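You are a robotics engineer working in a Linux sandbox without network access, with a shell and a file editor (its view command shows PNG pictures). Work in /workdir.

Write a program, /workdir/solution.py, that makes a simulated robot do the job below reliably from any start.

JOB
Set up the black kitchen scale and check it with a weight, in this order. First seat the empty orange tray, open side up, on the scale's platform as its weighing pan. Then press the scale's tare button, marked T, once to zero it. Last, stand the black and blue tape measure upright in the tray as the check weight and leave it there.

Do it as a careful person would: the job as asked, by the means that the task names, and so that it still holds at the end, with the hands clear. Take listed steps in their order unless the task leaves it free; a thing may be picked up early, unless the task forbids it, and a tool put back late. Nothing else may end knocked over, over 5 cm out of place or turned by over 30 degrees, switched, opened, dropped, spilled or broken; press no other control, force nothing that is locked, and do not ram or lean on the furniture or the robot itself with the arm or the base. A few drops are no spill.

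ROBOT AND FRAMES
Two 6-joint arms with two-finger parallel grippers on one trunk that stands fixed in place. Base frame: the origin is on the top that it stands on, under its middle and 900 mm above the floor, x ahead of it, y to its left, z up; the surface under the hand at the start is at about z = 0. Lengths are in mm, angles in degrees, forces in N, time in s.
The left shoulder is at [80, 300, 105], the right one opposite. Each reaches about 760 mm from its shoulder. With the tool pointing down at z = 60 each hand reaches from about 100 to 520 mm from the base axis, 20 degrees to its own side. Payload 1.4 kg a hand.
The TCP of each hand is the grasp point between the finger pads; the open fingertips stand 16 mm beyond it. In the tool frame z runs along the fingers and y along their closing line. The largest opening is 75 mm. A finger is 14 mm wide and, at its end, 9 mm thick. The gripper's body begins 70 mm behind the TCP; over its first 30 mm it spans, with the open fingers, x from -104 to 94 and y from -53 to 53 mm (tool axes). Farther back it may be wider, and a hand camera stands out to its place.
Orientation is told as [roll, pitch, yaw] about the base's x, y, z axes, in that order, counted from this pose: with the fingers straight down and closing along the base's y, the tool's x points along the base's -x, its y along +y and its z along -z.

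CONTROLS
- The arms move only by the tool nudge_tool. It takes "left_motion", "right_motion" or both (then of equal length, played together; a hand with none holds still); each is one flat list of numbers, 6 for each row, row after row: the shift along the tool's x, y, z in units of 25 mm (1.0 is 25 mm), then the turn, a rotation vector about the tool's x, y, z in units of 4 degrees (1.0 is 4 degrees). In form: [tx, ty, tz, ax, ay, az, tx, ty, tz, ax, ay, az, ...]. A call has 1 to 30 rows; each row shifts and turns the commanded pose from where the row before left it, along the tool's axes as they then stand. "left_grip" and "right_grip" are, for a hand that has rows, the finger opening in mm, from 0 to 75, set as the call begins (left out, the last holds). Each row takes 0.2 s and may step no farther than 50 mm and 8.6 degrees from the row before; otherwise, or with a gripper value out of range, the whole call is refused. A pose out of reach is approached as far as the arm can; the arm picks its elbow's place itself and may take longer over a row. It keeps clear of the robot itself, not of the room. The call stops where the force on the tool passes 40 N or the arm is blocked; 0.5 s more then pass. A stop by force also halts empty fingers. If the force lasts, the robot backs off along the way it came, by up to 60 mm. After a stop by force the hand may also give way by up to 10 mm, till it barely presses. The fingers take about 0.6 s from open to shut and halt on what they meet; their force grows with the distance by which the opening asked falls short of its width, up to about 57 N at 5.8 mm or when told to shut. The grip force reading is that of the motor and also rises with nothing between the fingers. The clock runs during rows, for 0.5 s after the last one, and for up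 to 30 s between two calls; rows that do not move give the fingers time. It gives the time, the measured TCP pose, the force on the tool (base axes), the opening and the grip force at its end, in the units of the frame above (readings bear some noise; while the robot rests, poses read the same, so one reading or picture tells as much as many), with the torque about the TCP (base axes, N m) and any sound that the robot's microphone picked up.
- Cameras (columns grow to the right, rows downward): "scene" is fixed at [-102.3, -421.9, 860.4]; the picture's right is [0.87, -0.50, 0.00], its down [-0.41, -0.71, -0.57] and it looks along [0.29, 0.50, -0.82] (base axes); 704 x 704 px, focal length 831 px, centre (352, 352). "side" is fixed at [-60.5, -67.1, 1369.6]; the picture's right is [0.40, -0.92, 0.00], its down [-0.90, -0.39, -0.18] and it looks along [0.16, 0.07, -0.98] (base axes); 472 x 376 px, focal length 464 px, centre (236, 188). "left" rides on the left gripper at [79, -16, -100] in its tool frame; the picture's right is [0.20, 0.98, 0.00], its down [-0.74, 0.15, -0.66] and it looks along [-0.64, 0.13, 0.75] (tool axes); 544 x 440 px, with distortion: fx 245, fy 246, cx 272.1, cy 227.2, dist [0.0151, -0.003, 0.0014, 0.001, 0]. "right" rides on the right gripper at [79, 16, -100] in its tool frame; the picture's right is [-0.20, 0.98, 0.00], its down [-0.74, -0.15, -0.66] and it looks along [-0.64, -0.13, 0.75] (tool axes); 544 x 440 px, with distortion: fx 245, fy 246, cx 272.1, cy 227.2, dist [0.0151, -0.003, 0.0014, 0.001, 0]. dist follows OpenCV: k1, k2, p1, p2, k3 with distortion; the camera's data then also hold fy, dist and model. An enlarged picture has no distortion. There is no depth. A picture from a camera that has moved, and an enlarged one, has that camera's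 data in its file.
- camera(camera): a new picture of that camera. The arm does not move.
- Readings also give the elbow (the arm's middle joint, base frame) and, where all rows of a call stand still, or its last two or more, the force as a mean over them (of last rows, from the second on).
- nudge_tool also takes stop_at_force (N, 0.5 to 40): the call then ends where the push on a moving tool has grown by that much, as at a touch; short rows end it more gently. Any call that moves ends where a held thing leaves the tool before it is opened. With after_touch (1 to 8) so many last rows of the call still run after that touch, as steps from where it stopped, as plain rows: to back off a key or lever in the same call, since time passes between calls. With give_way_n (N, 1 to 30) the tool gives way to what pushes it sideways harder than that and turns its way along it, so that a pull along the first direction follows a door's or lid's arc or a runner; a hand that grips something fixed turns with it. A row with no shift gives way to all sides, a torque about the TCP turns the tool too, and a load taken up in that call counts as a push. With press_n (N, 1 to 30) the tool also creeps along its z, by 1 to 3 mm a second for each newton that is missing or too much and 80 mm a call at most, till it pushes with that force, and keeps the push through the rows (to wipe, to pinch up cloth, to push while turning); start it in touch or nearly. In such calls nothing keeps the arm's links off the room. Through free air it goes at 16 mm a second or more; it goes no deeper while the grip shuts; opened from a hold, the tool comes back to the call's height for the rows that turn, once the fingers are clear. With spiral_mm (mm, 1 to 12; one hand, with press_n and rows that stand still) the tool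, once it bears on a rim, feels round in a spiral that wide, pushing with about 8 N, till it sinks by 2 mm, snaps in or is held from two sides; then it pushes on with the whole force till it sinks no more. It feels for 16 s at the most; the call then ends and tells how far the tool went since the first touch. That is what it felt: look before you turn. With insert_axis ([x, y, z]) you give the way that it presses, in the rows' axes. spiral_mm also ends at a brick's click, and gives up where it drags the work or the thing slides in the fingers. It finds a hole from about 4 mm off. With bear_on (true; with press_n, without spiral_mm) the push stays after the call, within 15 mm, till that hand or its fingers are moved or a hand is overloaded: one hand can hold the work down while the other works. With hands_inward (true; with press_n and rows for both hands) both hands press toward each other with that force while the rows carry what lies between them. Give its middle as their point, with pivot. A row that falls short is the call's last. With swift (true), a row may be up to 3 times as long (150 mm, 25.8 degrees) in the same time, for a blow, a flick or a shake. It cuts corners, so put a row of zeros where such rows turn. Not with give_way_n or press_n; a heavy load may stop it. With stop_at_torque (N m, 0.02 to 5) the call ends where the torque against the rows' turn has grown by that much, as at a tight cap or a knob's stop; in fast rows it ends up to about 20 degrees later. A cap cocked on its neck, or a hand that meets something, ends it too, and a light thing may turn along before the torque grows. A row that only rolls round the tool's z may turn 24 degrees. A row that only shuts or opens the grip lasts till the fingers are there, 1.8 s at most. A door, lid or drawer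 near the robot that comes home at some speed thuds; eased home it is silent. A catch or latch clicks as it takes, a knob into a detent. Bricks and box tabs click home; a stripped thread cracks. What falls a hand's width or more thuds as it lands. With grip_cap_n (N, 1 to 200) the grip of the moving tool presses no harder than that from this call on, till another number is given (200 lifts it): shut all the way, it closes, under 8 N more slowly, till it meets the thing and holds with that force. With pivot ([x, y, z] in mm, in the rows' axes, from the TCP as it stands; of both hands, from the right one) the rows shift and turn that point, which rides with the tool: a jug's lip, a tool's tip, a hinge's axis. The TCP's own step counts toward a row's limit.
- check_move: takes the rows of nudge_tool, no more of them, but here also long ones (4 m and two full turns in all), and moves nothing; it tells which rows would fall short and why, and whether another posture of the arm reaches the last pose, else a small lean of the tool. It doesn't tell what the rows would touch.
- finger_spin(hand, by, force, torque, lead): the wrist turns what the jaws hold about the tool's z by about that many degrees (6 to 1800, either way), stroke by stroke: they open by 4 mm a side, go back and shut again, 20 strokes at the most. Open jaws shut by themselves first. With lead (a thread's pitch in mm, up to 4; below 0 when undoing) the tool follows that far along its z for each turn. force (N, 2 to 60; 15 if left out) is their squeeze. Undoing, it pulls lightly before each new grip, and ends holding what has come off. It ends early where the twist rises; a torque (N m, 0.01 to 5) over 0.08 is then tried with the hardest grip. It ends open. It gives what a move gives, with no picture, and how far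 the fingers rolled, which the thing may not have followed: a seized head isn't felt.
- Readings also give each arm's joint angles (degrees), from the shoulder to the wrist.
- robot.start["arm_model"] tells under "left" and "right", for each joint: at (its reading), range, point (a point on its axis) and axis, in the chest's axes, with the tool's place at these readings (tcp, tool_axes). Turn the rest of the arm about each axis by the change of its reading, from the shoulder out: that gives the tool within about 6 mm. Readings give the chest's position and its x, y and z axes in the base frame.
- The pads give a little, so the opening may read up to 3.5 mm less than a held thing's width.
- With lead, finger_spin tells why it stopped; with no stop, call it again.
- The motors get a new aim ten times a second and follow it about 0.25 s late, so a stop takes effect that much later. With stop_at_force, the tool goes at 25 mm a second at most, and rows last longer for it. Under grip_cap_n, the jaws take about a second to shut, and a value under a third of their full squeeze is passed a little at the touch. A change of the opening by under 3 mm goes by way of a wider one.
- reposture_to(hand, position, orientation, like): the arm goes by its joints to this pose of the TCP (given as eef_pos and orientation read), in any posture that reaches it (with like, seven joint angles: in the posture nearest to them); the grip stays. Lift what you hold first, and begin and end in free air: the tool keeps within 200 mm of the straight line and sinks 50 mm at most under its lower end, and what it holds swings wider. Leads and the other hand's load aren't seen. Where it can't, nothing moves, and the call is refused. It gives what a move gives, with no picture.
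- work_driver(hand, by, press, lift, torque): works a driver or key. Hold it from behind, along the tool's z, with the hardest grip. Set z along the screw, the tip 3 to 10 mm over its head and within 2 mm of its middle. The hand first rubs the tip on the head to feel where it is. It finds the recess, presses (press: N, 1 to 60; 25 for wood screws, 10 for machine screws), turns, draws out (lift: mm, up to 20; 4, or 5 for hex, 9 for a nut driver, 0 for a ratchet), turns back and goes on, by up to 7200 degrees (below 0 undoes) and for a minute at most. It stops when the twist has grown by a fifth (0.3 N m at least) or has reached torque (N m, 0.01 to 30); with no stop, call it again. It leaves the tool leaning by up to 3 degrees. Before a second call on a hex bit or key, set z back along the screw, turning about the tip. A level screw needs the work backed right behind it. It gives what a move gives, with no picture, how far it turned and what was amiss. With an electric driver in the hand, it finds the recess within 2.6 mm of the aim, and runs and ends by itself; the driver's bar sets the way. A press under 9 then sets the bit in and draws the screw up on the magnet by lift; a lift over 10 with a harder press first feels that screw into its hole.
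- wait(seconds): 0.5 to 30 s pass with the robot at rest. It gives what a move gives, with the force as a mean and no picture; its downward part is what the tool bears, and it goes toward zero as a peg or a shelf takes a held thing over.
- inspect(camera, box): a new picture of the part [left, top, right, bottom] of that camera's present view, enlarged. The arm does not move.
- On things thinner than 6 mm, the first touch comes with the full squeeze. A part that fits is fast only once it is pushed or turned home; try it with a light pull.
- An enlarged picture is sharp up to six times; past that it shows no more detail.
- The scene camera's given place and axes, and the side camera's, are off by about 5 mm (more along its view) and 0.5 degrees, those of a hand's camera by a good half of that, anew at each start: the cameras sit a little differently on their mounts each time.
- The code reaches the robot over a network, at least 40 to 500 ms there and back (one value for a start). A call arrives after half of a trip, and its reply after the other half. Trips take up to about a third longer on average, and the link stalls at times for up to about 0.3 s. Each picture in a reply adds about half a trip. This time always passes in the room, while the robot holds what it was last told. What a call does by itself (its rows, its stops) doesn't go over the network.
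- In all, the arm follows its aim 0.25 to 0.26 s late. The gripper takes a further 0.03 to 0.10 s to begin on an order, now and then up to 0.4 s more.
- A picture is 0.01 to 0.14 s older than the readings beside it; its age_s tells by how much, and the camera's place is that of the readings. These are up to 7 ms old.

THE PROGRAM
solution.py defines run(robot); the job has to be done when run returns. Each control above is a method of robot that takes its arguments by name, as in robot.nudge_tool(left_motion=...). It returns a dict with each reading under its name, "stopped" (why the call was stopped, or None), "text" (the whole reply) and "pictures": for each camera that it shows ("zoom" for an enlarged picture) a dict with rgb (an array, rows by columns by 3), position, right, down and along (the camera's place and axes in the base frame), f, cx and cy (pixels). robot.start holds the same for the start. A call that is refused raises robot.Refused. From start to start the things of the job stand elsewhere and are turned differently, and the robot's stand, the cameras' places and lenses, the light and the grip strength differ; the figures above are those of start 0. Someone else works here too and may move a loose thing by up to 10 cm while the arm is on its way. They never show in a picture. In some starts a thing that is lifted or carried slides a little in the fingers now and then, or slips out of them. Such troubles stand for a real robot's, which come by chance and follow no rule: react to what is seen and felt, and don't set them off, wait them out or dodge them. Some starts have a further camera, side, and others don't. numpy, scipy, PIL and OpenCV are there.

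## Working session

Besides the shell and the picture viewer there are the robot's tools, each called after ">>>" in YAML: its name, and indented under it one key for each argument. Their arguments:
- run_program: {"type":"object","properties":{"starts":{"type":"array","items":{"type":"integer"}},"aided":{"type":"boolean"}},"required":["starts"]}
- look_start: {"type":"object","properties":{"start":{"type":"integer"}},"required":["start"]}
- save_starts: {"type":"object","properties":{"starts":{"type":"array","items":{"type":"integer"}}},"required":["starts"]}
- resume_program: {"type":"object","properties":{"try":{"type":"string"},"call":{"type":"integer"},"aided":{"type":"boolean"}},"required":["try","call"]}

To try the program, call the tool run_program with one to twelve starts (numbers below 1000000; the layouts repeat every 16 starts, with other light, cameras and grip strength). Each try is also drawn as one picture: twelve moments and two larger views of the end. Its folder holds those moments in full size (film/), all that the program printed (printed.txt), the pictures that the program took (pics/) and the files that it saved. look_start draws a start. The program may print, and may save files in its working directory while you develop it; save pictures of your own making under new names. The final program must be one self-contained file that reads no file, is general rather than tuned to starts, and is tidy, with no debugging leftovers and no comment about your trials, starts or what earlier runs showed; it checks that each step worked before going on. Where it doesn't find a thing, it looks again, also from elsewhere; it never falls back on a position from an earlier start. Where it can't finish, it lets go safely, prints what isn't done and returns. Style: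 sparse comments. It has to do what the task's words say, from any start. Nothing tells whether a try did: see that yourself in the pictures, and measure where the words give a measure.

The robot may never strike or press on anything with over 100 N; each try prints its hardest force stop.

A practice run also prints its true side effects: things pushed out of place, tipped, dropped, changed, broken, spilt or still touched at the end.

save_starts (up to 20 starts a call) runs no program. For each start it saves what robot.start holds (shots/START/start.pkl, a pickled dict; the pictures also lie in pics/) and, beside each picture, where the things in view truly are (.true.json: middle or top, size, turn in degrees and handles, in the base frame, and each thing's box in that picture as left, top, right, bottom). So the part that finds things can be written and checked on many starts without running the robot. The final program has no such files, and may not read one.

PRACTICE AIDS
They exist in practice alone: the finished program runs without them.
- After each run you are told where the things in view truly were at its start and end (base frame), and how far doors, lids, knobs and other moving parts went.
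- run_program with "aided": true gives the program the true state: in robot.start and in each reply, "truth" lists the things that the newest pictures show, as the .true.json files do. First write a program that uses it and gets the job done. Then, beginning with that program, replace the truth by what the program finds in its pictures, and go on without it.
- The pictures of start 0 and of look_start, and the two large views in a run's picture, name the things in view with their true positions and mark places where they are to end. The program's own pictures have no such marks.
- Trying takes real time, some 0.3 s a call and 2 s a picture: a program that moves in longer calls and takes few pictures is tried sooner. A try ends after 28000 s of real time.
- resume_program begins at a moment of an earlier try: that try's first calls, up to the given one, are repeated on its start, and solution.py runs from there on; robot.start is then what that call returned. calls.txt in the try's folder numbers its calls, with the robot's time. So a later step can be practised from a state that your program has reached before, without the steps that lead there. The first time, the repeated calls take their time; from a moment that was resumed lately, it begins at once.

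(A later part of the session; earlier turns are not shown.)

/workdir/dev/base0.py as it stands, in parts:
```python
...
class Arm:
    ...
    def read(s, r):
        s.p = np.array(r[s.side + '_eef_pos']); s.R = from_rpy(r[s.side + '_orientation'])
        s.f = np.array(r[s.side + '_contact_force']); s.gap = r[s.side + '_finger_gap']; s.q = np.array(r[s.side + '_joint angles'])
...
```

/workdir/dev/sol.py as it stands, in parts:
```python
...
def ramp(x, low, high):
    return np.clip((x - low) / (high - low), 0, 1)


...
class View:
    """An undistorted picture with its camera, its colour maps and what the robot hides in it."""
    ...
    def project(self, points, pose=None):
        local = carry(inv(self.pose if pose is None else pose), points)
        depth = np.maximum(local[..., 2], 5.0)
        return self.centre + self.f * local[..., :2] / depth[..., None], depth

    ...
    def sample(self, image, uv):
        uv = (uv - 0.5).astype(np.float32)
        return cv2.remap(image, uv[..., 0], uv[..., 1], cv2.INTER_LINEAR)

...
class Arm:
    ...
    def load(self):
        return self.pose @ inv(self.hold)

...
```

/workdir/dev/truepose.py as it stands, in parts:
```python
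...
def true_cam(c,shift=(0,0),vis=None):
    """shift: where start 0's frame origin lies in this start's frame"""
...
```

```bash
cd /workdir/dev; cat p5_plan.py
```

```text
# ---------------------------------------------------------------- planning

# A hold is the tool's pose in the thing's frame; the fingers come down at entry and go on to it from there.
Hold = namedtuple('Hold', 'pose entry gap cost')
# A seat is the thing's pose in the frame of base, or on the bench if that is None.
Seat = namedtuple('Seat', 'base pose cost')
Plan = namedtuple('Plan', 'score room arm hold seat')
# A station is a place for an empty hand to look or to press from.
Station = namedtuple('Station', 'score arm joints touch')
CARRY_HEIGHT = 60.0


def holds(model, pose):
    if model is TRAY:
        walls = (0, 53, 0), (180, 53, 0), (90, 73.5, 15), (270, 73.5, 15)
        spots = [(turn('z', yaw) @ shift(0, out, 31), 32.0, cost) for yaw, out, cost in walls]
    else:
        spots = [(shift(z=42), 68.0, 0), (shift(z=52), 54.0, 8), (shift(-8, 0, 44), 60.0, 8), (shift(8, 0, 44), 60.0, 8)]
        spots += [(shift(z=32.5) @ turn('x', angle) @ shift(z=9), OPEN, 10) for angle in (-90, 90)]
    ways = [(spot @ pointing(yaw, tilt), 0, gap, cost + 0.1 * abs(tilt))
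            for spot, gap, cost in spots for yaw in (0, 180) for tilt in range(-10, 40, 5)]
    if model is TAPE and on_edge(pose):
        ways = [(shift(z=32) @ turn('y', math.copysign(roll, pose[2, 0])) @ pointing(yaw, 0) @ shift(z=-11), 0, 68.0, 0)
                for roll in (50, 55, 60, 70, 90) for yaw in (0, 180)]
    elif model is TAPE:
        tilts = [(tilt, 38, 15) for tilt in range(-70, 75, 5)] + [(s * tilt, 20, 30) for s in (-1, 1) for tilt in range(85, 135, 10)]
        shallow = 0.12 if on_side(pose) else 0.06
        ways += [(shift(0, aside, 27) @ pointing(yaw, tilt) @ shift(z=-7), lead, OPEN, cost + shallow * aside ** 2)
                 for aside in (-10, -5, 0, 5, 10) for yaw in (90, 270) for tilt, lead, cost in tilts]
    return [Hold(T, shift(z=lead) @ T if lead else T, gap, cost) for T, lead, gap, cost in ways if lean(pose @ T) > 125]


def seats(model):
    """Where a thing is to end."""
    if model is TRAY:
        return [Seat(SCALE, PLATFORM @ turn('z', yaw), 0 if yaw % 180 else 4) for yaw in range(0, 360, 90)]
    return [Seat(TRAY, shift(z=TRAY_FLOOR) @ turn('z', yaw), 3 * abs(math.sin(math.radians(yaw)))) for yaw in range(0, 360, 15)]


def stopovers(cell, model):
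    """Bare places on the bench where a thing can be put down to be gripped anew; one where it has been is the last resort."""
    options = [Seat(None, cell.vacated[model], 70)] if model in cell.vacated else []
    if model is TAPE and TRAY in cell.vacated:
        spot = cell.vacated[TRAY]
        been = any(apart(spot, known[model])[0] < 60 for known in (cell.poses, cell.vacated) if model in known)
        options += [Seat(None, spot @ turn('z', yaw), 70 if been else 30) for yaw in range(0, 360, 30)]
    return options


def tips(pose):
    """How far a thing taken up from this pose may lean as it is set down; the tape measure's base is longer than it is wide."""
    return (-18, 18, -26, 26, -33, 33) if on_edge(pose) else (-10, 10, -18, 18)


def tipped(model, seat, hold, angle):
    """The seat tipped about the fingers' closing line onto an edge, from where the thing settles by itself."""
    pose = displaced(model, seat.pose, np.r_[0, 0, 0, angle * (seat.pose @ hold)[:3, 1]])
    return Seat(seat.base, shift(z=lowest(model, seat.pose) - lowest(model, pose)) @ pose, seat.cost + abs(angle))


def goal(cell, seat):
    return seat.pose if seat.base is None else cell.poses[seat.base] @ seat.pose


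def lifted(model, pose):
    """Where a carry begins or ends; the tape measure has to clear the tray's rim as well."""
    return shift(z=CARRY_HEIGHT - (lowest(model, pose) if model is TRAY else 0)) @ pose


def ease(arm, room, T, gap, backs=(90, 70, 50)):
    """Clearance at a working pose and on the way back from it along the fingers, and the pose at the end of that way."""
    q = arm.solve(T, 4)
    for back in backs if q is not None else ():
        hover = T @ shift(z=-back)
        up = arm.solve(hover, 4)
        if up is not None:
            return min(ROOMY, room.clearance(q, gap, True), room.clearance(up, gap, True)) - 0.1 * (backs[0] - back), hover
    return -math.inf, None


def carry_path(arm, model, hold, start, end, spare=0.0):
    """The lowest way with enough room from one pose of a held thing to another, if possible not over the tare button."""
    room, load = Room(arm, arm.cell.poses, model), moved(inv(hold), outline(model))
    a, b = place(start @ hold), place(end @ hold)
    across = np.cross(b - a, (0, 0, 1)) / max(math.dist(a[:2], b[:2]), 1)
    button = place(arm.cell.poses[SCALE] @ BUTTON)[:2] if SCALE in arm.cell.poses else np.full(2, math.inf)
    best = min(room.clearance(arm.joints, 30, load=load) - 3, 0) if arm.held else 0.0, None
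    for aside, up in itertools.product((0, 40, -40, 80, -80, 130, -130, 190, -190), (0, 25, 55)):
        if abs(aside) > 80 and best[0] > 5:
            break
        bend = aside * across + (0, 0, up)
        path = arm.glide(start @ hold, end @ hold, 22, (a + 0.25 * (b - a) + bend, a + 0.75 * (b - a) + bend), spare)
        if path:
            margin = min(ROOMY, *(room.clearance(q, 30, load=load) for q in path[:-1] or path))
            wide = min(math.dist(place(forward(arm.side, q) @ inv(hold))[:2], button) for q in path)
            strain = 1 + 0.2 * max(5 - min(map(arm.slack, path)), 0) + 0.006 * max(60 - wide, 0)
            best = max(best, ((margin - 0.08 * up - 0.03 * abs(aside)) / strain, path), key=lambda b: b[0])
    return best[1]


def placings(arm, room, model, hold, options, angles):
    """The seats that the hand reaches with this hold, each with its clearance."""
    options = [tipped(model, seat, hold.pose, angle) if angle else seat for seat in options for angle in angles]
    rated = [(ease(arm, room, goal(arm.cell, seat) @ hold.pose, hold.gap, (60, 50))[0], seat) for seat in options]
    return [(put, seat) for put, seat in rated if put > 0]


def room_to_pick(arm, room, pose, hold):
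    return min(ease(arm, room, pose @ T, hold.gap)[0] for T in (hold.pose, hold.entry))


def merit(pick, put):
    return min(pick, put) + 0.3 * (pick + put) + 10 * math.log(min(pick, put, 10) / 10)


def plans(cell, model, pose, options, angles):
    """Plans from the best down; the seats of a hold are rated only once it could be the best."""
    rooms, queue = {arm: Room(arm, cell.poses, model) for arm in cell.arms}, []
    for arm, hold in itertools.product(cell.arms, holds(model, pose)):
        pick = room_to_pick(arm, rooms[arm], pose, hold)
        failed = sum(40 / (1 + (math.hypot(*apart(T, pose @ hold.pose)) / 20) ** 2) for by, T in cell.failed_grips if by is arm)
        if pick > 0:
            queue.append(Plan(merit(pick, ROOMY) - hold.cost - failed, pick, arm, hold, None))
    while queue:
        queue.sort(key=lambda plan: plan.score)
        plan = queue.pop()
        if plan.seat:
            yield plan
        else:
            queue += [plan._replace(score=plan.score - merit(plan.room, ROOMY) + merit(plan.room, put) - seat.cost, seat=seat)
                      for put, seat in placings(plan.arm, rooms[plan.arm], model, plan.hold, options, angles)]


def laid_out(cell):
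    """Ways to lay a tape measure that has fallen over on the tray's old place, such that it can be stood up from there."""
    def prospect(pose):
        return next((plan.score for plan in plans(cell, TAPE, pose, seats(TAPE), tips(pose))), -math.inf)
    pose = cell.poses[TAPE]
    if lean(pose) < 45 or TRAY not in cell.vacated:
        return []
    spot = shift(*place(cell.vacated[TRAY]))
    if math.dist(carry(pose, TAPE.middle)[:2], place(spot)[:2]) < 30 and prospect(pose) > -50:
        return []
    options = [spot @ turn('z', yaw) @ nearest_stance(TAPE, pose) for yaw in range(0, 360, 30)]
    return [Seat(None, pose, -30 - score) for pose, score in zip(options, map(prospect, options)) if score > -40]


def choose(cell, model, options):
    """The best arm, hold and seat; a thing is set down tipped only if nothing else can be done."""
    start = lifted(model, cell.poses[model])
    for angles in (0,), tips(start):
        for plan in itertools.islice(plans(cell, model, cell.poses[model], options, angles), 30):
            if carry_path(plan.arm, model, plan.hold.pose, start, lifted(model, goal(cell, plan.seat)), 6):
                note('plan', plan.arm.side, model, plan.score, plan.room, plan, None)
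                return plan
    cell.spreads[model] = UNKNOWN
    raise Setback(f'no way found to move the {model.name}')


def choose_seat(arm, gap, options):
    """The best seat for what the hand holds, as it holds it, and the way there."""
    cell, model = arm.cell, arm.held
    rated = placings(arm, Room(arm, cell.poses, model), model, Hold(arm.hold, arm.hold, gap, 0), options, (0, *tips(arm.origin)))
    for _, seat in sorted(rated, key=lambda r: r[1].cost - r[0] + 0.1 * apart(arm.load, goal(cell, r[1]))[1])[:8]:
        if carry_path(arm, model, arm.hold, arm.load, lifted(model, goal(cell, seat))):
            note('seat', seat.base, place(seat.pose), heading(seat.pose), lean(seat.pose))
            return seat
    raise Setback(f'no place found to put the {model.name} down')


def best_station(stations, gap):
    """The best station that its arm finds a way to, or None; of stations that are much alike only one is tried."""
    tried = []
    for station in sorted((s for s in stations if s.score > 0), key=lambda s: -s.score):
        if len(tried) < 8 and not any(s.arm is station.arm and np.abs(s.joints - station.joints).max() < 25 for s in tried):
            if station.arm.route(station.joints, gap):
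                return station
            tried.append(station)
    return None


def viewpoint(cell, model, aslant=0, face=None):
    """A station for a clear look at a thing or at one face of it; the scale is seen from its front, turned by aslant."""
    middle, stations = shift(*carry(cell.poses[model], model.middle)), []
    for arm in cell.arms:
        room, effort = Room(arm, cell.poses), 0.02 * math.dist(place(arm.pose), place(middle))
        for yaw, tilt in itertools.product(range(-180, 180, 15), range(0, 40, 5)):
            q = arm.solve(middle @ pointing(yaw, tilt) @ shift(0.25 * model.radius, 0, -130), 4)
            if q is not None:
                awry = abs((yaw - aslant - heading(cell.poses[model]) + 180) % 360 - 180) if model is SCALE else abs(q[5])
                if face:
                    awry = 600 * max(0.7 - abs(aspect(face, cell.poses[model], place(forward(arm.side, q) @ shift(79, 0, -100)))), 0)
                stations.append(Station(min(room.clearance(q, OPEN), 40) + 20 - 0.3 * tilt - 0.2 * awry - effort, arm, q, None))
    station = best_station(stations, OPEN)
    if station is None:
        raise Setback(f'no hand can get a view of the {model.name}')
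    return station


def press_station(cell):
    """A station over the tare button, with the tool's pose in the scale's frame when the shut fingertips touch it."""
    stations = []
    for arm in cell.arms:
        room, effort = Room(arm, cell.poses, SCALE), 0.02 * math.dist(place(arm.pose), place(cell.poses[SCALE]))
        for yaw, tilt in itertools.product(range(-180, 180, 15), range(0, 30, 5)):
            touch = BUTTON @ pointing(yaw, tilt) @ shift(-min(tilt, 5), 0, -FINGERTIP)
            q = arm.solve(cell.poses[SCALE] @ touch @ shift(z=-50))
            if q is not None:
                score = ease(arm, room, cell.poses[SCALE] @ touch, 0, (70, 50))[0] + 10 - 0.3 * tilt - 0.12 * abs(yaw) - effort
                stations.append(Station(score, arm, q, touch))
    station = best_station(stations, 0)
    if station is None:
        raise Setback('no hand can get at the tare button')
    return station
```

```bash
cd /workdir/dev; cat p6_job.py; cat build.py
```

```text
# ---------------------------------------------------------------- the job

MOST_STEPS, MOST_REPEATS = 32, 9


def approach(cell, model, options):
    """Bring a hand close over a thing, planning anew whenever it turns out to lie elsewhere."""
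    for _ in range(5):
        plan, planned = choose(cell, model, options), cell.poses[model]
        arm, hold = plan.arm, plan.hold
        near = hold.entry @ shift(z=-(42 if model is TRAY else 50 if hold.entry is hold.pose and not on_side(planned) else 35))
        cell.failed_grips.append((arm, planned @ hold.pose))
        arm.travel(arm.solve(ease(arm, Room(arm, cell.poses, model), planned @ hold.entry, hold.gap)[1]), hold.gap)
        for close in (False, True):
            cell.look(arm, model)
            off, angle = apart(planned, cell.poses[model])
            room = room_to_pick(arm, Room(arm, cell.poses, model), cell.poses[model], hold)
            if off > 25 or angle > 10 or room < min(plan.room - 2, 3):
                cell.failed_grips.pop()
                if close:
                    arm.withdraw()
                break
            arm.settle(cell.poses[model] @ near)
        else:
            return plan
    raise Setback(f'the {model.name} does not stay in place')


def pick(cell, model, options):
    plan = approach(cell, model, options)
    arm, hold = plan.arm, plan.hold
    if hold.entry is not hold.pose:
        arm.go(cell.poses[model] @ hold.entry, 6, stop_at_force=16)
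        cell.look(arm, model)
        arm.settle(cell.poses[model] @ hold.entry, 1.0)
    pose, cell.spreads[model] = cell.poses[model], UNKNOWN
    arm.go(pose @ hold.pose, 6, stop_at_force=16)
    if apart(arm.pose, pose @ hold.pose)[0] > 8:
        raise Setback(f'the fingers did not get round the {model.name}')
    arm.grip(0)
    note('gripped', arm.gap, place(inv(pose) @ arm.pose))
    if arm.gap < LEAST_GAP[model]:
        raise Setback(f'the fingers missed the {model.name}')
    cell.failed_grips.pop()
    del cell.poses[model]
    if lean(pose) < 3 and place(pose)[2] < 3:
        cell.vacated[model] = pose
    arm.held, arm.hold, arm.origin = model, inv(pose) @ arm.pose, pose
    arm.go(lifted(model, pose) @ arm.hold, 12)
    return plan


def check_hold(arm, view):
    """Measure how the tray sits in the fingers, where it may have slid or swung about their closing line."""
    def poses(x):
        return arm.pose @ shift(*x[:3]) @ twist(x[3:]) @ inv(arm.hold), view.pose
    starts = [(along, 0, out, 0, angle, 0) for along in (0, -15, 15) for out in (0, 10) for angle in (0, -15, 15)]
    found = max((fit(view, TRAY, poses, np.diag([12.0, 3, 8, 3, 15, 2]) ** 2, start) for start in starts),
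                key=lambda f: strength(f) - 2 * f.surprise)
    note('held', arm.side, TRAY, f'{found.x} gap {arm.gap}', found, view)
    if convincing(TRAY, found, True):
        arm.hold = inv(found.pose) @ arm.pose


def put(cell, arm, gap, options, seat=None):
    """Carry the held thing to a seat, set it down there and let go."""
    model, arrived = arm.held, False
    for _ in range(5):
        view = arm.view() if model is TRAY or arrived and seat.base else None
        if model is TRAY:
            check_hold(arm, view)
        if arrived and seat.base and not cell.track(arm, view, seat.base):
            cell.spreads[seat.base] = UNKNOWN
            raise Setback(f'the {seat.base.name} is not where it was')
        if seat is None or not placings(arm, Room(arm, cell.poses, model), model, Hold(arm.hold, arm.hold, gap, 0), [seat], (0,)):
            seat, arrived = choose_seat(arm, gap, options), False
        above = lifted(model, goal(cell, seat))
        if arrived and max(apart(arm.load, above)) < 25:
            break
        # The wrist sags anew as it tilts, so such a way is corrected more often.
        arm.follow(carry_path(arm, model, arm.hold, arm.load, above), chunk=7 if abs(lean(above) - lean(arm.load)) < 25 else 2)
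        arrived = True
    else:
        raise Setback(f'the {model.name} does not stay in the fingers')
    end = goal(cell, seat) @ arm.hold
    arm.go(shift(z=16) @ end, 10)
    arm.lower(end if model is TRAY else shift(z=-7) @ end)
    note('set down', place(arm.load) - place(goal(cell, seat)), arm.reading('contact_force'))
    release(cell, arm, gap)


def release(cell, arm, gap):
    model = arm.held
    cell.poses[model], cell.spreads[model], arm.held = cell.levelled(model, arm.load), UNKNOWN, None
    arm.grip(gap)
    arm.withdraw()


def move(cell, model, options):
    """Take a thing to one of these seats or, failing that, to a place where it can be gripped anew."""
    cell.dropped.discard(model)
    plan = pick(cell, model, options + stopovers(cell, model))
    put(cell, plan.arm, plan.hold.gap, options + stopovers(cell, model), plan.seat)
    cell.askew.discard(model)


def examine(cell, *models, **how):
    """Go and look at things from close by."""
    _, arm, joints, _ = viewpoint(cell, models[0], **how)
    if np.abs(joints - arm.joints).max() > 6 or arm.gap < OPEN - 10:
        arm.travel(joints, OPEN)
    return arm, cell.look(arm, *models)


def on_scale(cell):
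    return [model for model in (SCALE, TRAY, TAPE) if model in cell.poses and cell.covers(SCALE, place(cell.poses[model]))]


def press(cell):
    _, arm, joints, touch = press_station(cell)
    arm.travel(joints, 0)
    for _ in range(4):
        cell.look(arm, SCALE, TRAY)
        if not tray_seated(cell, 13):
            cell.spreads[TRAY] = UNKNOWN
            raise Setback('the tray no longer sits on the platform')
        above = shift(z=14) @ cell.poses[SCALE] @ touch
        if apart(arm.pose, above)[0] < 8:
            break
        arm.go(above)
    else:
        raise Setback('the fingers do not come over the tare button')
    arm.settle(above)
    note('above', place(arm.pose) - place(above))
    cell.pressed = True
    arm.nudge([arm.upward(-2.5)] * 11 + [arm.upward(10)] * 3, stop_at_force=8, after_touch=3)
    cell.clicked = 'click' in cell.readings['text']
    note('pressed', cell.clicked, place(arm.pose), [l for l in cell.readings['text'].split('\n') if 'touch' in l])
    arm.withdraw()


def tare(cell):
    """Press the button, and again only if the display shows that the press did not take."""
    if not cell.pressed:
        press(cell)
    shown = []
    for aslant in (0, 30, -30):
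        arm, view = examine(cell, *on_scale(cell), aslant=aslant)
        box = view.box(carry(cell.poses[SCALE], DISPLAY.mean(0)), 50)
        shown.append(box and read_display(arm.view(box, view.tone), cell.poses[SCALE]))
        note('digits', shown)
        if shown[-1] == 1 or shown[-1] and not cell.clicked:
            break
    cell.tared = cell.pressed = 1 in shown or cell.clicked and not any(shown)
    if not cell.tared:
        raise Setback('the scale does not show zero')


def tray_seated(cell, slack=9):
    """Whether the tray sits on the platform; once the scale is zeroed, a somewhat larger offset is left alone."""
    if TRAY not in cell.poses or SCALE not in cell.poses:
        return False
    pose, slack = inv(cell.poses[SCALE] @ PLATFORM) @ cell.poses[TRAY], 15 if cell.pressed else slack
    return math.hypot(*place(pose)) < slack and lean(pose) < 4 and abs((heading(pose) + 45) % 90 - 45) < slack


def tape_standing(cell):
    if TAPE not in cell.poses or TRAY not in cell.poses:
        return False
    pose = inv(cell.poses[TRAY]) @ cell.poses[TAPE]
    x, y, _ = np.abs(carry(pose, outline(TAPE)[0].points)).max(0)
    return lean(pose) < 10 and x < TRAY.solid.length / 2 + 3 and y < TRAY.solid.width / 2 + 3


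def undone(cell):
    steps = (('the tray is not seated on the platform', tray_seated(cell)), ('the scale is not zeroed', cell.tared),
             ('the tape measure does not stand in the tray', tape_standing(cell)),
             ('the tape measure has not been seen upright since it fell', not cell.tumbled))
    return [text for text, done in steps if not done]


def free_hands(cell):
    """After a setback, put down what is still held and back the fingers off."""
    for arm in cell.arms:
        if arm.held and arm.gap >= LEAST_GAP[arm.held]:
            put(cell, arm, arm.gap + 25, stopovers(cell, arm.held) + [Seat(None, arm.origin, 50)])
        elif arm.held:
            cell.dropped.add(arm.held)
            cell.askew |= cell.dropped & {TRAY}
            cell.tumbled |= arm.held is TAPE
            release(cell, arm, OPEN)
        elif place(arm.pose)[2] < 90:
            arm.grip(max(arm.gap, 32))
            with suppress(Setback):
                arm.withdraw()


def look_back(cell):
    """With the arms out of the way, tell whether the fixed cameras show the work as it was left."""
    for arm in cell.arms:
        arm.park()
    left, cell.looked_back = dict(cell.poses), True
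    if cell.survey((TRAY, TAPE)) or any(apart(left[model], cell.poses[model])[0] > 22 for model in (TRAY, TAPE)):
        cell.spreads[TRAY] = cell.spreads[TAPE] = UNKNOWN
        return False
    cell.poses = left
    return True


def advance(cell):
    """Check what is in doubt and take the next step; tells whether the job is done."""
    cell.find(SCALE, TRAY, *[TAPE] * cell.tared)
    if any(cell.spreads[model] is not CLOSE for model in on_scale(cell)):
        examine(cell, *on_scale(cell))
    for model in (TRAY, TAPE):
        if model in cell.poses and cell.spreads[model] is UNKNOWN:
            examine(cell, model)
    note('state', undone(cell), place(inv(cell.poses[SCALE] @ PLATFORM) @ cell.poses[TRAY]))
    if not tray_seated(cell) or TRAY in cell.dropped:
        if TAPE in cell.poses and cell.covers(TRAY, place(cell.poses[TAPE])):
            move(cell, TAPE, laid_out(cell))
        else:
            # The zero is read again afterwards, unless the tape measure weighs on the scale.
            cell.tared = cell.tared and TAPE in on_scale(cell)
            move(cell, TRAY, seats(TRAY))
    elif not cell.tared:
        tare(cell)
    elif not tape_standing(cell) or TAPE in cell.dropped:
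        move(cell, TAPE, seats(TAPE) + laid_out(cell))
    elif cell.tumbled:
        cell.check_stance(*examine(cell, TAPE, face=TAPE_FACE))
    else:
        return cell.looked_back or look_back(cell)
    return False


def finish(cell):
    """Leave nothing in the fingers, and the arms out of the way."""
    for arm in cell.arms:
        with suppress(Setback):
            if arm.held:
                arm.lower(shift(z=-lowest(arm.held, arm.load)) @ arm.pose)
        with suppress(Setback):
            if arm.held:
                release(cell, arm, arm.gap + 25)
    for arm in cell.arms:
        with suppress(Setback):
            arm.park()


def run(robot):
    cell = Cell(robot)
    with suppress(Setback):
        for arm in cell.arms:
            arm.follow(arm.swing([arm.joints, arm.tucked(arm.joints[0]), arm.parking]), chunk=25)
        cell.survey((JAR, GLUE_STICK, SCALE, TRAY, TAPE))
    upset, setbacks = False, Counter()
    for _ in range(MOST_STEPS):
        try:
            if upset:
                free_hands(cell)
                upset = False
            if advance(cell):
                break
        except Setback as setback:
            note('SETBACK', str(setback))
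            print(f'Setback: {setback}.')
            upset = True
            setbacks[str(setback)] += 1
            if max(setbacks.values()) == MOST_REPEATS:
                break
    finish(cell)
    print('Not done: ' + '; '.join(undone(cell)) + '.' if undone(cell) else 'Done.')
import sys,glob,re
src='\n'.join(open(p).read() for p in sorted(glob.glob('/workdir/dev/p[0-9]_*.py')))
open('/workdir/dev/sol.py','w').write(src)
if len(sys.argv)==1: src=re.sub(r'(?m)^ *note\(.*\n','',src)
for extra in sys.argv[1:]: src+='\n'+open('/workdir/dev/'+extra).read()
open('/workdir/solution.py','w').write(src)
```

```bash
cd /workdir/dev; cat truepose.py; echo ----; cat t_458.py; echo ----; cat hook.py; echo ---; cat exp12.py; echo ---; cat t_plan.py; echo ---; cat t_451b.py; cat after2.sh brief.sh; ls ../runs | tail -30
```

```text
from mosaic import *
import os
X0,X1,Y0,Y1,S=-120,620,-350,400,2
if os.path.exists('map0.png'): M0=cv2.imread('map0.png'); M18=cv2.imread('map18.png')
else:
    cs=[dict(p,position=p['position']-[3.5,1.8,0]) for t,p in pics('004','mosaic')]
    M0=mosaic(cs,0,X0,X1,Y0,Y1,S); M18=mosaic(cs,18,X0,X1,Y0,Y1,S); cv2.imwrite('map0.png',M0); cv2.imwrite('map18.png',M18)
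def undist(c):
    if 'dist' not in c: return c
    K=np.array([[c['f'],0,c['cx']-.5],[0,c['fy'],c['cy']-.5],[0,0,1]]); K2=K.copy(); K2[1,1]=c['f']
    d={k:v for k,v in c.items() if k not in('dist','fy')}; d['rgb']=cv2.undistort(c['rgb'],K,np.array(c['dist']),None,K2); return d
def camR(c): return np.stack([c['right'],c['down'],c['along']],1)
def hp(im):
    g=cv2.cvtColor(im,cv2.COLOR_BGR2GRAY).astype(np.float32); return cv2.GaussianBlur(g,(0,0),1.3)-cv2.GaussianBlur(g,(0,0),8)
H0,H18=hp(M0),hp(M18)
def true_cam(c,shift=(0,0),vis=None):
    """shift: where start 0's frame origin lies in this start's frame"""
    c=undist(c); c=dict(c,position=c['position']-[shift[0],shift[1],0])
    for it,(rad,thr) in enumerate([(50,4),(16,2),(8,1.2)]):
        P=[];U=[]
        for z,Hm in((0,H0),(18,H18)):
            with np.errstate(all='ignore'): im,ok=rect(c,z,X0,X1,Y0,Y1,S)
            h=hp(im); w=24
            for i in range(w+rad,h.shape[0]-w-rad,20):
                for j in range(w+rad,h.shape[1]-w-rad,20):
                    x,y=X1-i/S,Y1-j/S
                    onscale=372<x<590 and -13<y<153
                    if onscale!=(z==18): continue
                    d=np.array([x,y,z])-c['position']
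                    if d@c['along']<20 or np.linalg.norm(d)>3.2*-d[2]: continue
                    if not(ok[i-w,j-w] and ok[i+w,j+w] and ok[i-w,j+w] and ok[i+w,j-w]): continue
                    r=cv2.matchTemplate(Hm[i-w-rad:i+w+rad,j-w-rad:j+w+rad],h[i-w:i+w,j-w:j+w],cv2.TM_CCOEFF_NORMED)
                    _,m,_,(a,b)=cv2.minMaxLoc(r)
                    if m<.7 or min(a,b)<1 or max(a,b)>2*rad-1: continue
                    r2=r.copy(); cv2.circle(r2,(a,b),6,0,-1)
                    if r2.max()>m-.03: continue
                    da=(r[b,a+1]-r[b,a-1])/(2*(2*r[b,a]-r[b,a+1]-r[b,a-1])); db=(r[b+1,a]-r[b-1,a])/(2*(2*r[b,a]-r[b+1,a]-r[b-1,a]))
                    P.append([x-(b+db-rad)/S,y-(a+da-rad)/S,z]); U.append(proj(c,[x,y,z]))
        if len(P)<10: return None
        K=np.array([[c['f'],0,c['cx']],[0,c['f'],c['cy']],[0,0,1]]); P=np.array(P);U=np.array(U)
        R=camR(c).T
        ok,rv,tv,inl=cv2.solvePnPRansac(P,U,K,None,cv2.Rodrigues(R)[0],(-R@c['position']).reshape(3,1),True,1000,thr)
        if not ok: return None
        R=cv2.Rodrigues(rv)[0]
        c=dict(c,position=(-R.T@tv).ravel(),right=R[0],down=R[1],along=R[2],inl=(len(inl),len(P)))
    return dict(c,position=c['position']+[shift[0],shift[1],0])
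def report(run,pat,shift=(0,0)):
    last=None; out={}
    for t,r in load(run):
        if 'time_s' in r: last=r
        for cam,p in r.get('pictures',{}).items():
            if cam in('left','right') and re.fullmatch(pat,t):
                c=true_cam(p,shift)
                if c is None: print(t,'fail'); continue
                dR=camR(c)@camR(p).T; tcp=np.array(last[cam+'_eef_pos']); Rt=from_rpy(last[cam+'_orientation'])
                tt=c['position']+dR@(tcp-p['position'])
                rv=Rot.from_matrix(dR).as_rotvec(degrees=True)
                print(t,c['inl'],'q',ik(cam,tcp,Rt),'rot base',rv,'tool',Rt.T@rv,'dcam',c['position']-p['position'],'dtcp',tt-tcp)
                out[t]=c
    return out
if __name__=='__main__':
    o=report(sys.argv[1],sys.argv[2],tuple(map(float,sys.argv[3:5])) or (0,0)); pickle.dump(o,open(f'true_{sys.argv[1]}.pkl','wb'))
----
import sys,json,pickle,glob
exec(open('/workdir/dev/sol.py').read())
def note(*a): pass
np.set_printoptions(precision=1,suppress=True,linewidth=200)
from PIL import Image
run=sys.argv[1]
def pic(f):
    p=json.load(open(f[:-3]+'json')); p['rgb']=np.array(Image.open(f).convert('RGB')); return p
st=pickle.load(open('/workdir/shots/0/start.pkl','rb'))
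def mount(side):
    v=View(st['pictures'][side]); r,p,y=st[side+'_orientation']
    return inv(shift(*st[side+'_eef_pos'])@turn('z',y)@turn('y',p)@turn('x',r)@DOWN)@v.pose
ims=[]
for n in sys.argv[2:]:
    f=glob.glob(f'/workdir/runs/{run}/pics/{n}_*.png')[0]; side='left' if 'left' in f else 'right'
    v=View(pic(f)); M=mount(side); tool=v.pose@inv(M)
    fm=fit(v,finger_model(75),lambda x:(UPRIGHT,shift(*x[:3])@M@twist(x[3:])),np.diag([2.5]*3+[.3]*3)**2,searches=(7,5,3,2),noise=.8)
    M2=fm.camera
    v2=v.behind(moved(tool,finger_pieces(75)+palm_pieces(side,75)),4)
    best=None
    for s in [place(tool)[:2]]:
        for stn in TAPE.stances[1:2]:
            sc,P=match(v2,TAPE,shift(*s)@stn,90,range(0,360,8))
            if best is None or sc>best[0]: best=sc,P
    P=best[1]
    # tape level on the bench, camera free
    fd=fit(v2,TAPE,lambda x:(displaced(TAPE,P,np.r_[0,0,0,0,0,x[6]]),shift(*x[:3])@v.pose@twist(x[3:6])),np.diag([15,15,15,3,3,3,15.])**2)
    T=fd.camera@inv(M2)
    rel=inv(fd.pose)@T
    print(n,'read tool',place(tool),'mount',fm.x[:3],'| sup %.2f len %.0f/%.0f'%(fd.support,fd.length,fd.marks),'lean %.0f'%lean(fd.pose),'tool z',place(T)[2].round(1),'tool in tape',place(rel),'ty',rel[:3,1].round(2)*100,'tz',rel[:3,2]*100, 'at',carry(fd.pose,TAPE.middle),'yaw %.0f'%heading(fd.pose))
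    im=v.rgb[:,:,::-1].copy()
    for p in TAPE.parts:
        uv,_=v.project(carry(fd.pose,p.points),fd.camera); cv2.polylines(im,[np.round((uv[hull(uv)]-.5)*8).astype(np.int32)],True,(0,255,0),1,cv2.LINE_AA,3)
    ims.append(im)
while len(ims)%3: ims.append(ims[0]*0)
cv2.imwrite('/workdir/tmp/a.png',np.vstack([np.hstack(ims[i:i+3]) for i in range(0,len(ims),3)]))
----

import pickle, traceback, time as _time
_LOG, _TXT = [], []
np.set_printoptions(precision=1, suppress=True, linewidth=220)
_STATE = {'truth': {}, 't': 0.0}
def _fmt(a):
    if isinstance(a, Model): return a.name
    if isinstance(a, Fit):
        t = _STATE['truth'].get(_STATE.get('m')); e = ''
        return f'sup {a.support:.2f} len {a.length:.0f}/{a.marks:.0f} at {place(a.pose)} yaw {heading(a.pose):.1f} lean {lean(a.pose):.1f}'
    if isinstance(a, Plan): return f'hold {place(a.hold.pose)} yaw {heading(a.hold.pose @ DOWN):.0f} tilt {np.degrees(np.arcsin(-a.hold.pose[2, 0])):.0f} gap {a.hold.gap} seat {place(a.seat.pose)} {heading(a.seat.pose):.0f} {lean(a.seat.pose):.0f}'
    if isinstance(a, (float, np.floating)): return f'{a:.2f}'
    return str(a)
def note(*args):
    line = f'[{len(_LOG)}] ' + ' '.join(_fmt(a) for a in args if not isinstance(a, View) and a is not None)
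    _TXT.append(line)
    if isinstance(args[-1], View):
        v, m, f = args[-1], args[2], args[4]
        im = v.rgb[:, :, ::-1].copy()
        cs, _ = cv2.findContours((v.depth < 1e4).astype(np.uint8), cv2.RETR_LIST, cv2.CHAIN_APPROX_NONE); cv2.drawContours(im, cs, -1, (255, 0, 255), 1)
        if f is not None:
            for p in m.parts:
                uv, _ = v.project(carry(f.pose, p.points), getattr(f, 'camera', None))
                cv2.polylines(im, [np.round((uv[hull(uv)] - .5) * 8).astype(np.int32)], True, (0, 255, 0), 1, cv2.LINE_AA, 3)
        cv2.imwrite(f'fit_{len(_LOG):03d}_{len(_TXT):03d}_{args[0]}_{m.name[:4]}.jpg', im)
class _Robot:
    def __init__(s, robot):
        s._r, s.start, s.Refused = robot, robot.start, robot.Refused
        _LOG.append(('start', {}, dict(robot.start)))
    def __getattr__(s, name):
        def f(**k):
            r = getattr(s._r, name)(**k)
            _LOG.append((name, k, dict(r)))
            extra = [f'{a}: {b}' for a, b in r.items() if any(w in a for w in ('reach', 'sound', 'hear', 'short'))]
            if r.get('stopped') or extra: _TXT.append(f'[{len(_LOG)}] ! {r.get("stopped")} {extra}')
            if 'truth' in r and r.get('pictures'):
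                th = r['truth']['things'] if isinstance(r['truth'], dict) else r['truth']
                _TXT.append(f'[{len(_LOG)}]    true ' + ' '.join(f"{o['name'][-7:]} {o.get('centre', o.get('top'))} {o.get('yaw')} {o.get('tilt', '')}" for o in th if o['name'] in ('printed tray', 'tape measure', 'kitchen scale pan')).replace('.0', ''))
            return r
        return f
_run = run
def run(robot):
    try:
        _run(_Robot(robot))
    except Exception:
        _TXT.append(traceback.format_exc()); print(traceback.format_exc()[-600:])
    finally:
        pickle.dump(_LOG, open('log.pkl', 'wb')); open('notes.txt', 'w').write('\n'.join(_TXT) + '\n')
---
import os
_pick = pick
_EXP = {}
def pick(cell, model, options):
    plan = _pick(cell, model, options)
    if model is TAPE and not _EXP:
        _EXP['done'] = True
        arm = plan.arm
        rng = np.random.default_rng(int(os.getcwd().split('start')[-1]))
        path = carry_path(arm, TAPE, arm.hold, arm.load, lifted(TAPE, goal(cell, plan.seat)))
        n = int(rng.uniform(0, 0.33) * len(path))
        if n:
            arm.follow(path[:n], chunk=7)
        pose, room, first = arm.load, Room(arm, cell.poses, TAPE), rng.choice((1, -1))
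        for angle, sign in itertools.product((48, 40, 32, 24), (first, -first)):
            end = displaced(TAPE, pose, np.r_[0, 0, 0, angle * sign * pose[:3, 0]])
            end = shift(z=50 - lowest(TAPE, end)) @ end
            path = arm.glide(arm.pose, end @ arm.hold, 15, spare=3)
            if path and min(room.clearance(q, 60, True) for q in path) > 6:
                arm.follow(path)
                break
        note('DROP', place(arm.load), lean(arm.load))
        cell.call('nudge_tool', **{f'{arm.side}_motion': [0.0] * 18, f'{arm.side}_grip': 75.0})
        arm.nudge(np.zeros((3, 6)), 0)
    return plan
---
import sol,sys
from vis import *
sol.note=lambda *a:None
class R:
    pass
def cell_for(i):
    s=pickle.load(open(f'../shots/{i}/start.pkl','rb')); tr=truth(json.load(open(f'../shots/{i}/pics/000_side.true.json'))['things'])
    r=R(); r.start=s; c=Cell(r); c.readings=dict(s)
    for side,sg in SIDES.items(): c.readings[side+'_joint angles']=[-55,-12,0,95,85,90,0]
    c.poses={m:tr[m.name] for m in (SCALE,TRAY,TAPE,JAR,GLUE_STICK)}; c.vacated={}
    return c
def show(a): return f'{a.arm.side} {a.score:.0f} {a.room:.0f} hold {place(a.hold.pose)} yaw {heading(a.hold.pose @ DOWN):.0f} tilt {np.degrees(np.arcsin(-a.hold.pose[2, 0])):.0f} seat {place(a.seat.pose)} {heading(a.seat.pose):.0f} {lean(a.seat.pose):.0f}'
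if __name__=='__main__':
  for i in range(16):
    c=cell_for(i); line=f'{i}'; t0=time.time()
    for m in (TRAY,TAPE):
        try: p=choose(c,m,seats(m)+stopovers(c,m)); line+=' | '+show(p); c.vacated[m]=c.poses[m]; c.poses[m]=goal(c,p.seat)
        except Setback as e: line+=' | FAIL'
    _,a,q,_=viewpoint(c,SCALE); _,b,_,T=press_station(c); line+=f' | view {a.side[0]} {heading(forward(a.side,q)@DOWN):.0f} {180-lean(forward(a.side,q)):.0f} press {b.side[0]} {heading(T@DOWN):.0f} {180-lean(T):.0f}'
    print(line,f'{time.time()-t0:.1f}s')
---
from t_plan import *
for yaw in range(0,360,30):
  for k in (1,2):
    x,y=242,108
    c=cell_for(3); c.vacated[TRAY]=c.poses[TRAY]; c.vacated[TAPE]=c.poses[TAPE]; c.poses[TRAY]=c.poses[SCALE]@PLATFORM@turn('z',-90)
    P=turn('z',yaw+20)@TAPE.stances[k]; c.poses[TAPE]=shift(x-carry(P,TAPE.middle)[0],y-carry(P,TAPE.middle)[1])@P; t0=time.time()
    p=next(plans(c,TAPE,c.poses[TAPE],seats(TAPE),TIPS),None)
    if p: print(yaw+20,k,show(p),'tool z %.1f'%place(c.poses[TAPE]@p.hold.pose)[2])
#!/bin/bash
# after2.sh RUN from to : notes in a call range, tape lines only
awk -F'[][]' -v a=$2 -v b=$3 '$2>=a && $2<=b' /workdir/runs/$1/notes.txt | grep -v "jar\|glue\|mount\|bearing\|fixed\| scale \|hand [a-z]* tray" | sed -E 's/true .*(measure .*)/   T \1/' | grep -v "true " | awk '{k=$0; sub(/^\[[0-9]+\]/,"",k); if (k!=p) print; if (k ~ /T measure/) p=k}' | cut -c1-190
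#!/bin/bash
# brief.sh RUN [regex]: key notes of every start of a run
for d in /workdir/runs/$1*; do echo "== $(basename $d)"; grep -E "${2:-gripped|set down|SETB|plan|seat |pressed|digits|! [^N]|reach|thud|Trace|Error}" $d/notes.txt | grep -v ' true ' | sed -e 's/the tray is not seated on the platform/A/; s/the scale is not zeroed/B/; s/the tape measure does not stand in the tray/C/; s/; the commanded.*//; s/tape measure/tape/; s/; it went on.*//; s/  */ /g' | cut -c1-150; done
040_start451
041_start451
041_start462
042_start451
043_start464
043_start465
043_start467
043_start468
043_start469
043_start471
043_start472
043_start475
044_start480
044_start481
044_start482
044_start487
045_start483
045_start484
045_start486
045_start487
045_start492
045_start494
046_start484
046_start501
046_start503
046_start504
046_start505
046_start506
046_start507
046_start509
```

```bash
cd /workdir/dev; python3 build.py; cp ../solution.py final_047pre.py; mkdir -p old/v047pre; cp p[0-9]_*.py old/v047pre/
cat > t_bare.py <<'E'
import sys,json,glob
exec(open('/workdir/dev/sol.py').read())
def note(*a): pass
from PIL import Image
def pic(f):
    p=json.load(open(f[:-3]+'json')); p['rgb']=np.array(Image.open(f).convert('RGB')); return p
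ims=[]
for run in sys.argv[1:]:
    f=sorted(glob.glob(f'/workdir/runs/{run}/pics/*_scene.png'))
    f=[x for x in f if '000_' not in x][0]
    v=View(pic(f))
    r,g,b=np.moveaxis(np.log(cv2.GaussianBlur(v.rgb.astype(np.float32),(0,0),0.7)+2),2,0)
    red,blue,light=np.moveaxis(np.stack([r-g,b-g,g],2)-v.tone,2,0)
    m=np.maximum(ramp(np.abs(red),.05,.1),ramp(np.abs(blue),.08,.16))
    m=np.maximum(m,ramp(-light,.7,1.0))
    x,y=np.meshgrid(np.arange(620,-80,-2.),np.arange(500,-600,-2.),indexing='ij')
    uv,d=v.project(np.stack([x,y,0*x],-1))
    a=v.sample(v.rgb,uv)[...,::-1]; c=(v.sample(m.astype(np.float32),uv)*255).astype(np.uint8)
    ims.append(np.hstack([a,cv2.cvtColor(c,cv2.COLOR_GRAY2BGR)]))
cv2.imwrite('/workdir/tmp/a.png',np.vstack(ims))
E
ls ../runs/046_start506/pics | head -5; python3 t_bare.py 046_start506 038_start455 038_start452
```

```text
000_left.json
000_left.png
000_right.json
000_right.png
000_scene.json
```

View /workdir/tmp/a.png

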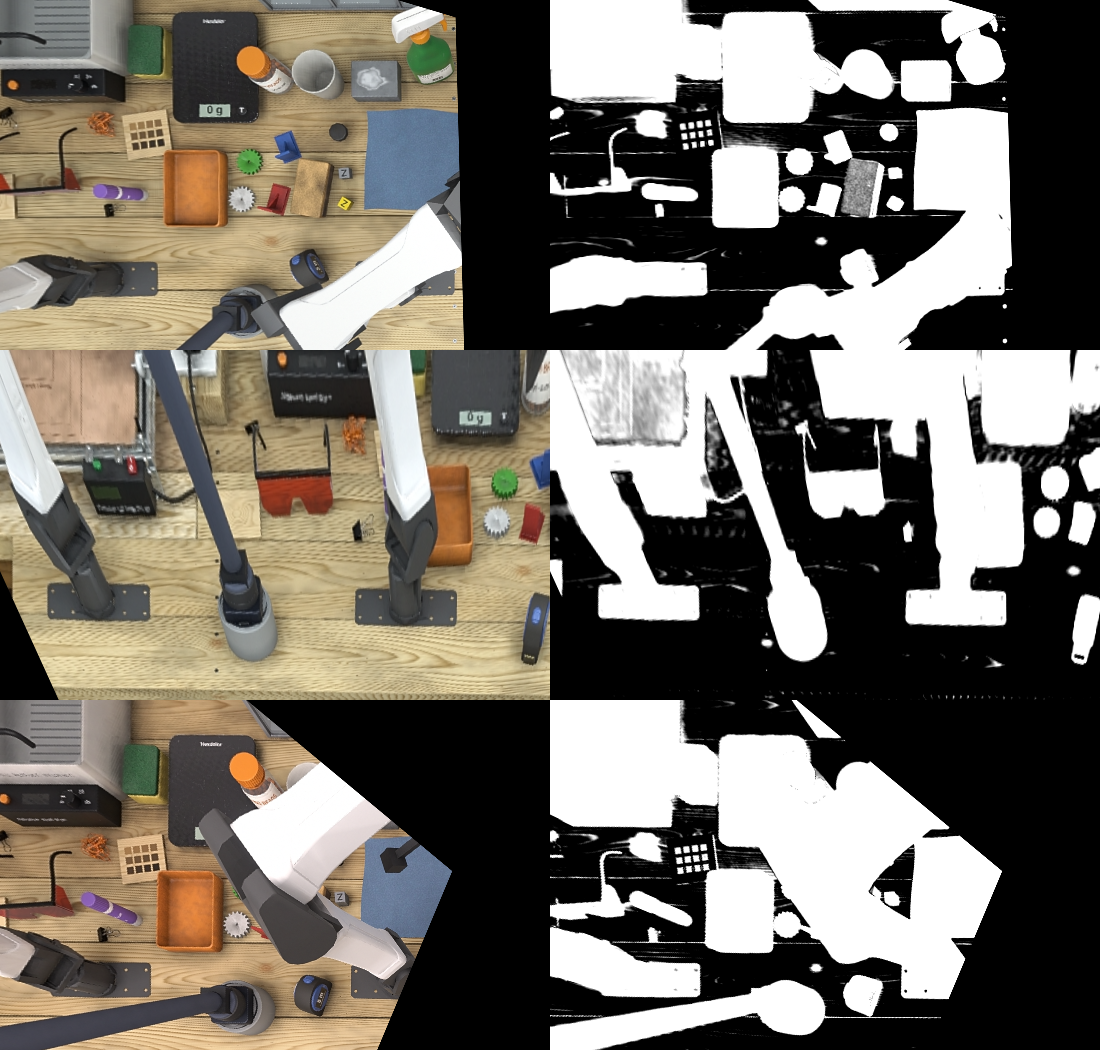

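```bash
cd /workdir/dev; cat > t_true2.py <<'E'
import sys,json,glob
import truepose as tp, numpy as np
from PIL import Image
np.set_printoptions(precision=1,suppress=True,linewidth=200)
run=sys.argv[1]
for n in sys.argv[2:]:
    f=glob.glob(f'/workdir/runs/{run}/pics/{n}_*.png')[0]
    p=json.load(open(f[:-3]+'json')); p={k:(np.array(v) if isinstance(v,list) else v) for k,v in p.items()}; p['rgb']=np.array(Image.open(f).convert('RGB'))
    c=tp.true_cam(p)
    print(n,'read',p['position'],'true',None if c is None else (c['position'],c['inl'],c['along']*100,p['along']*100))
E
ls ../runs/046_start506/pics | grep png | tr '\n' ' ' | cut -c1-1500; echo; python3 t_true2.py 046_start506 134 210; python3 t_458.py 046_start506 134 210; ./after2.sh 046_start506 128 140
```

```text
000_left.png 000_right.png 000_scene.png 000_side.png 004_scene.png 005_zoom.png 006_zoom.png 007_zoom.png 008_zoom.png 009_zoom.png 011_zoom.png 012_zoom.png 014_side.png 015_zoom.png 019_left.png 022_left.png 025_left.png 030_left.png 035_left.png 049_left.png 052_left.png 054_left.png 062_left.png 063_zoom.png 067_left.png 069_left.png 080_left.png 084_left.png 086_left.png 097_left.png 103_right.png 107_right.png 125_right.png 132_left.png 134_left.png 142_left.png 145_left.png 151_left.png 154_left.png 161_left.png 164_left.png 170_left.png 173_left.png 179_left.png 182_left.png 189_left.png 191_left.png 197_left.png 199_left.png 206_left.png 208_left.png 210_left.png 229_left.png 251_left.png 253_left.png 255_left.png 258_left.png 264_left.png 266_left.png 275_left.png 276_left.png 277_zoom.png 281_left.png 284_left.png 286_left.png 306_left.png 308_left.png 315_left.png 317_left.png 320_scene.png 321_zoom.png 322_zoom.png 

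134 read [200.6 100.7 179.1] true (array([211. ,  95.5, 181.2]), (102, 138), array([ -5.2, -32.2, -94.5]), array([ -5.9, -39.1, -91.9]))
210 read [200.4  98.2 150. ] true (array([200.5,  69. , 122.7]), (5, 17), array([ -6.9,  -4.3, -99.7]), array([ -3.4, -27.7, -96. ]))
134 read tool [194.8  54.3  60.2] mount [-5.5  1.8  1. ] | sup 0.80 len 187/176 lean 90 tool z 66.6 tool in tape [-45.4  49.6  24.3] ty [-17.   3.  98.] tz [ 29.6 -95.2   7.9] at [220.3 106.8  17. ] yaw 70
210 read tool [197.9  66.6  26.2] mount [-5.   1.6 -0.4] | sup 0.82 len 197/168 lean 90 tool z 33.3 tool in tape [-36.1  16.3  25. ] ty [-17.  -2.  99.] tz [ 42.  -90.6   5.7] at [218.9 110.1  17. ] yaw 70
[128] ! stopped in row 6 (left hand): the force on the tool changed by as much as was asked; the commanded pose now lies on the row's line, as far along as the tool got []
[128] SETBACK the left arm was stopped: stopped in row 6 (left hand): the force on the tool changed by as much as was asked; the commanded pose now lies on the row's line, as far along as th
[130] state ['the tape measure does not stand in the tray', 'the tape measure has not been seen upright since it fell'] [ 3.1 -1.1  0.1]
[130] plan left tape measure -143.21 4.56 hold [-0.  -6.6 29.4] yaw 90 tilt 70 gap 75.0 seat [-0.  -9.9  7.8] -0 18
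[132]       T measure [229, 108, 16] 149 90
[132] hand left tape measure 0.36 sup 0.97 len 285/179 at [248.5 115.3  17. ] yaw 150.9 lean 90.1
[135] hand left tape measure 0.64 sup 0.99 len 290/179 at [248.9 115.8  17. ] yaw 151.1 lean 90.1
[136] ! stopped in row 4 (left hand): the force on the tool changed by as much as was asked; the commanded pose now lies on the row's line, as far along as the tool got []
[136] SETBACK the left arm was stopped: stopped in row 4 (left hand): the force on the tool changed by as much as was asked; the commanded pose now lies on the row's line, as far along as th
[138] state ['the tape measure does not stand in the tray', 'the tape measure has not been seen upright since it fell'] [ 3.1 -1.1  0.1]
[138] plan left tape measure -181.93 14.56 hold [ -0.  -16.6  29.4] yaw 90 tilt 70 gap 75.0 seat [-0.  -9.9  7.8] -0 18
[140] hand left tape measure 0.56 sup 0.98 len 283/179 at [248.5 114.7  17. ] yaw 151.0 lean 90.1
```

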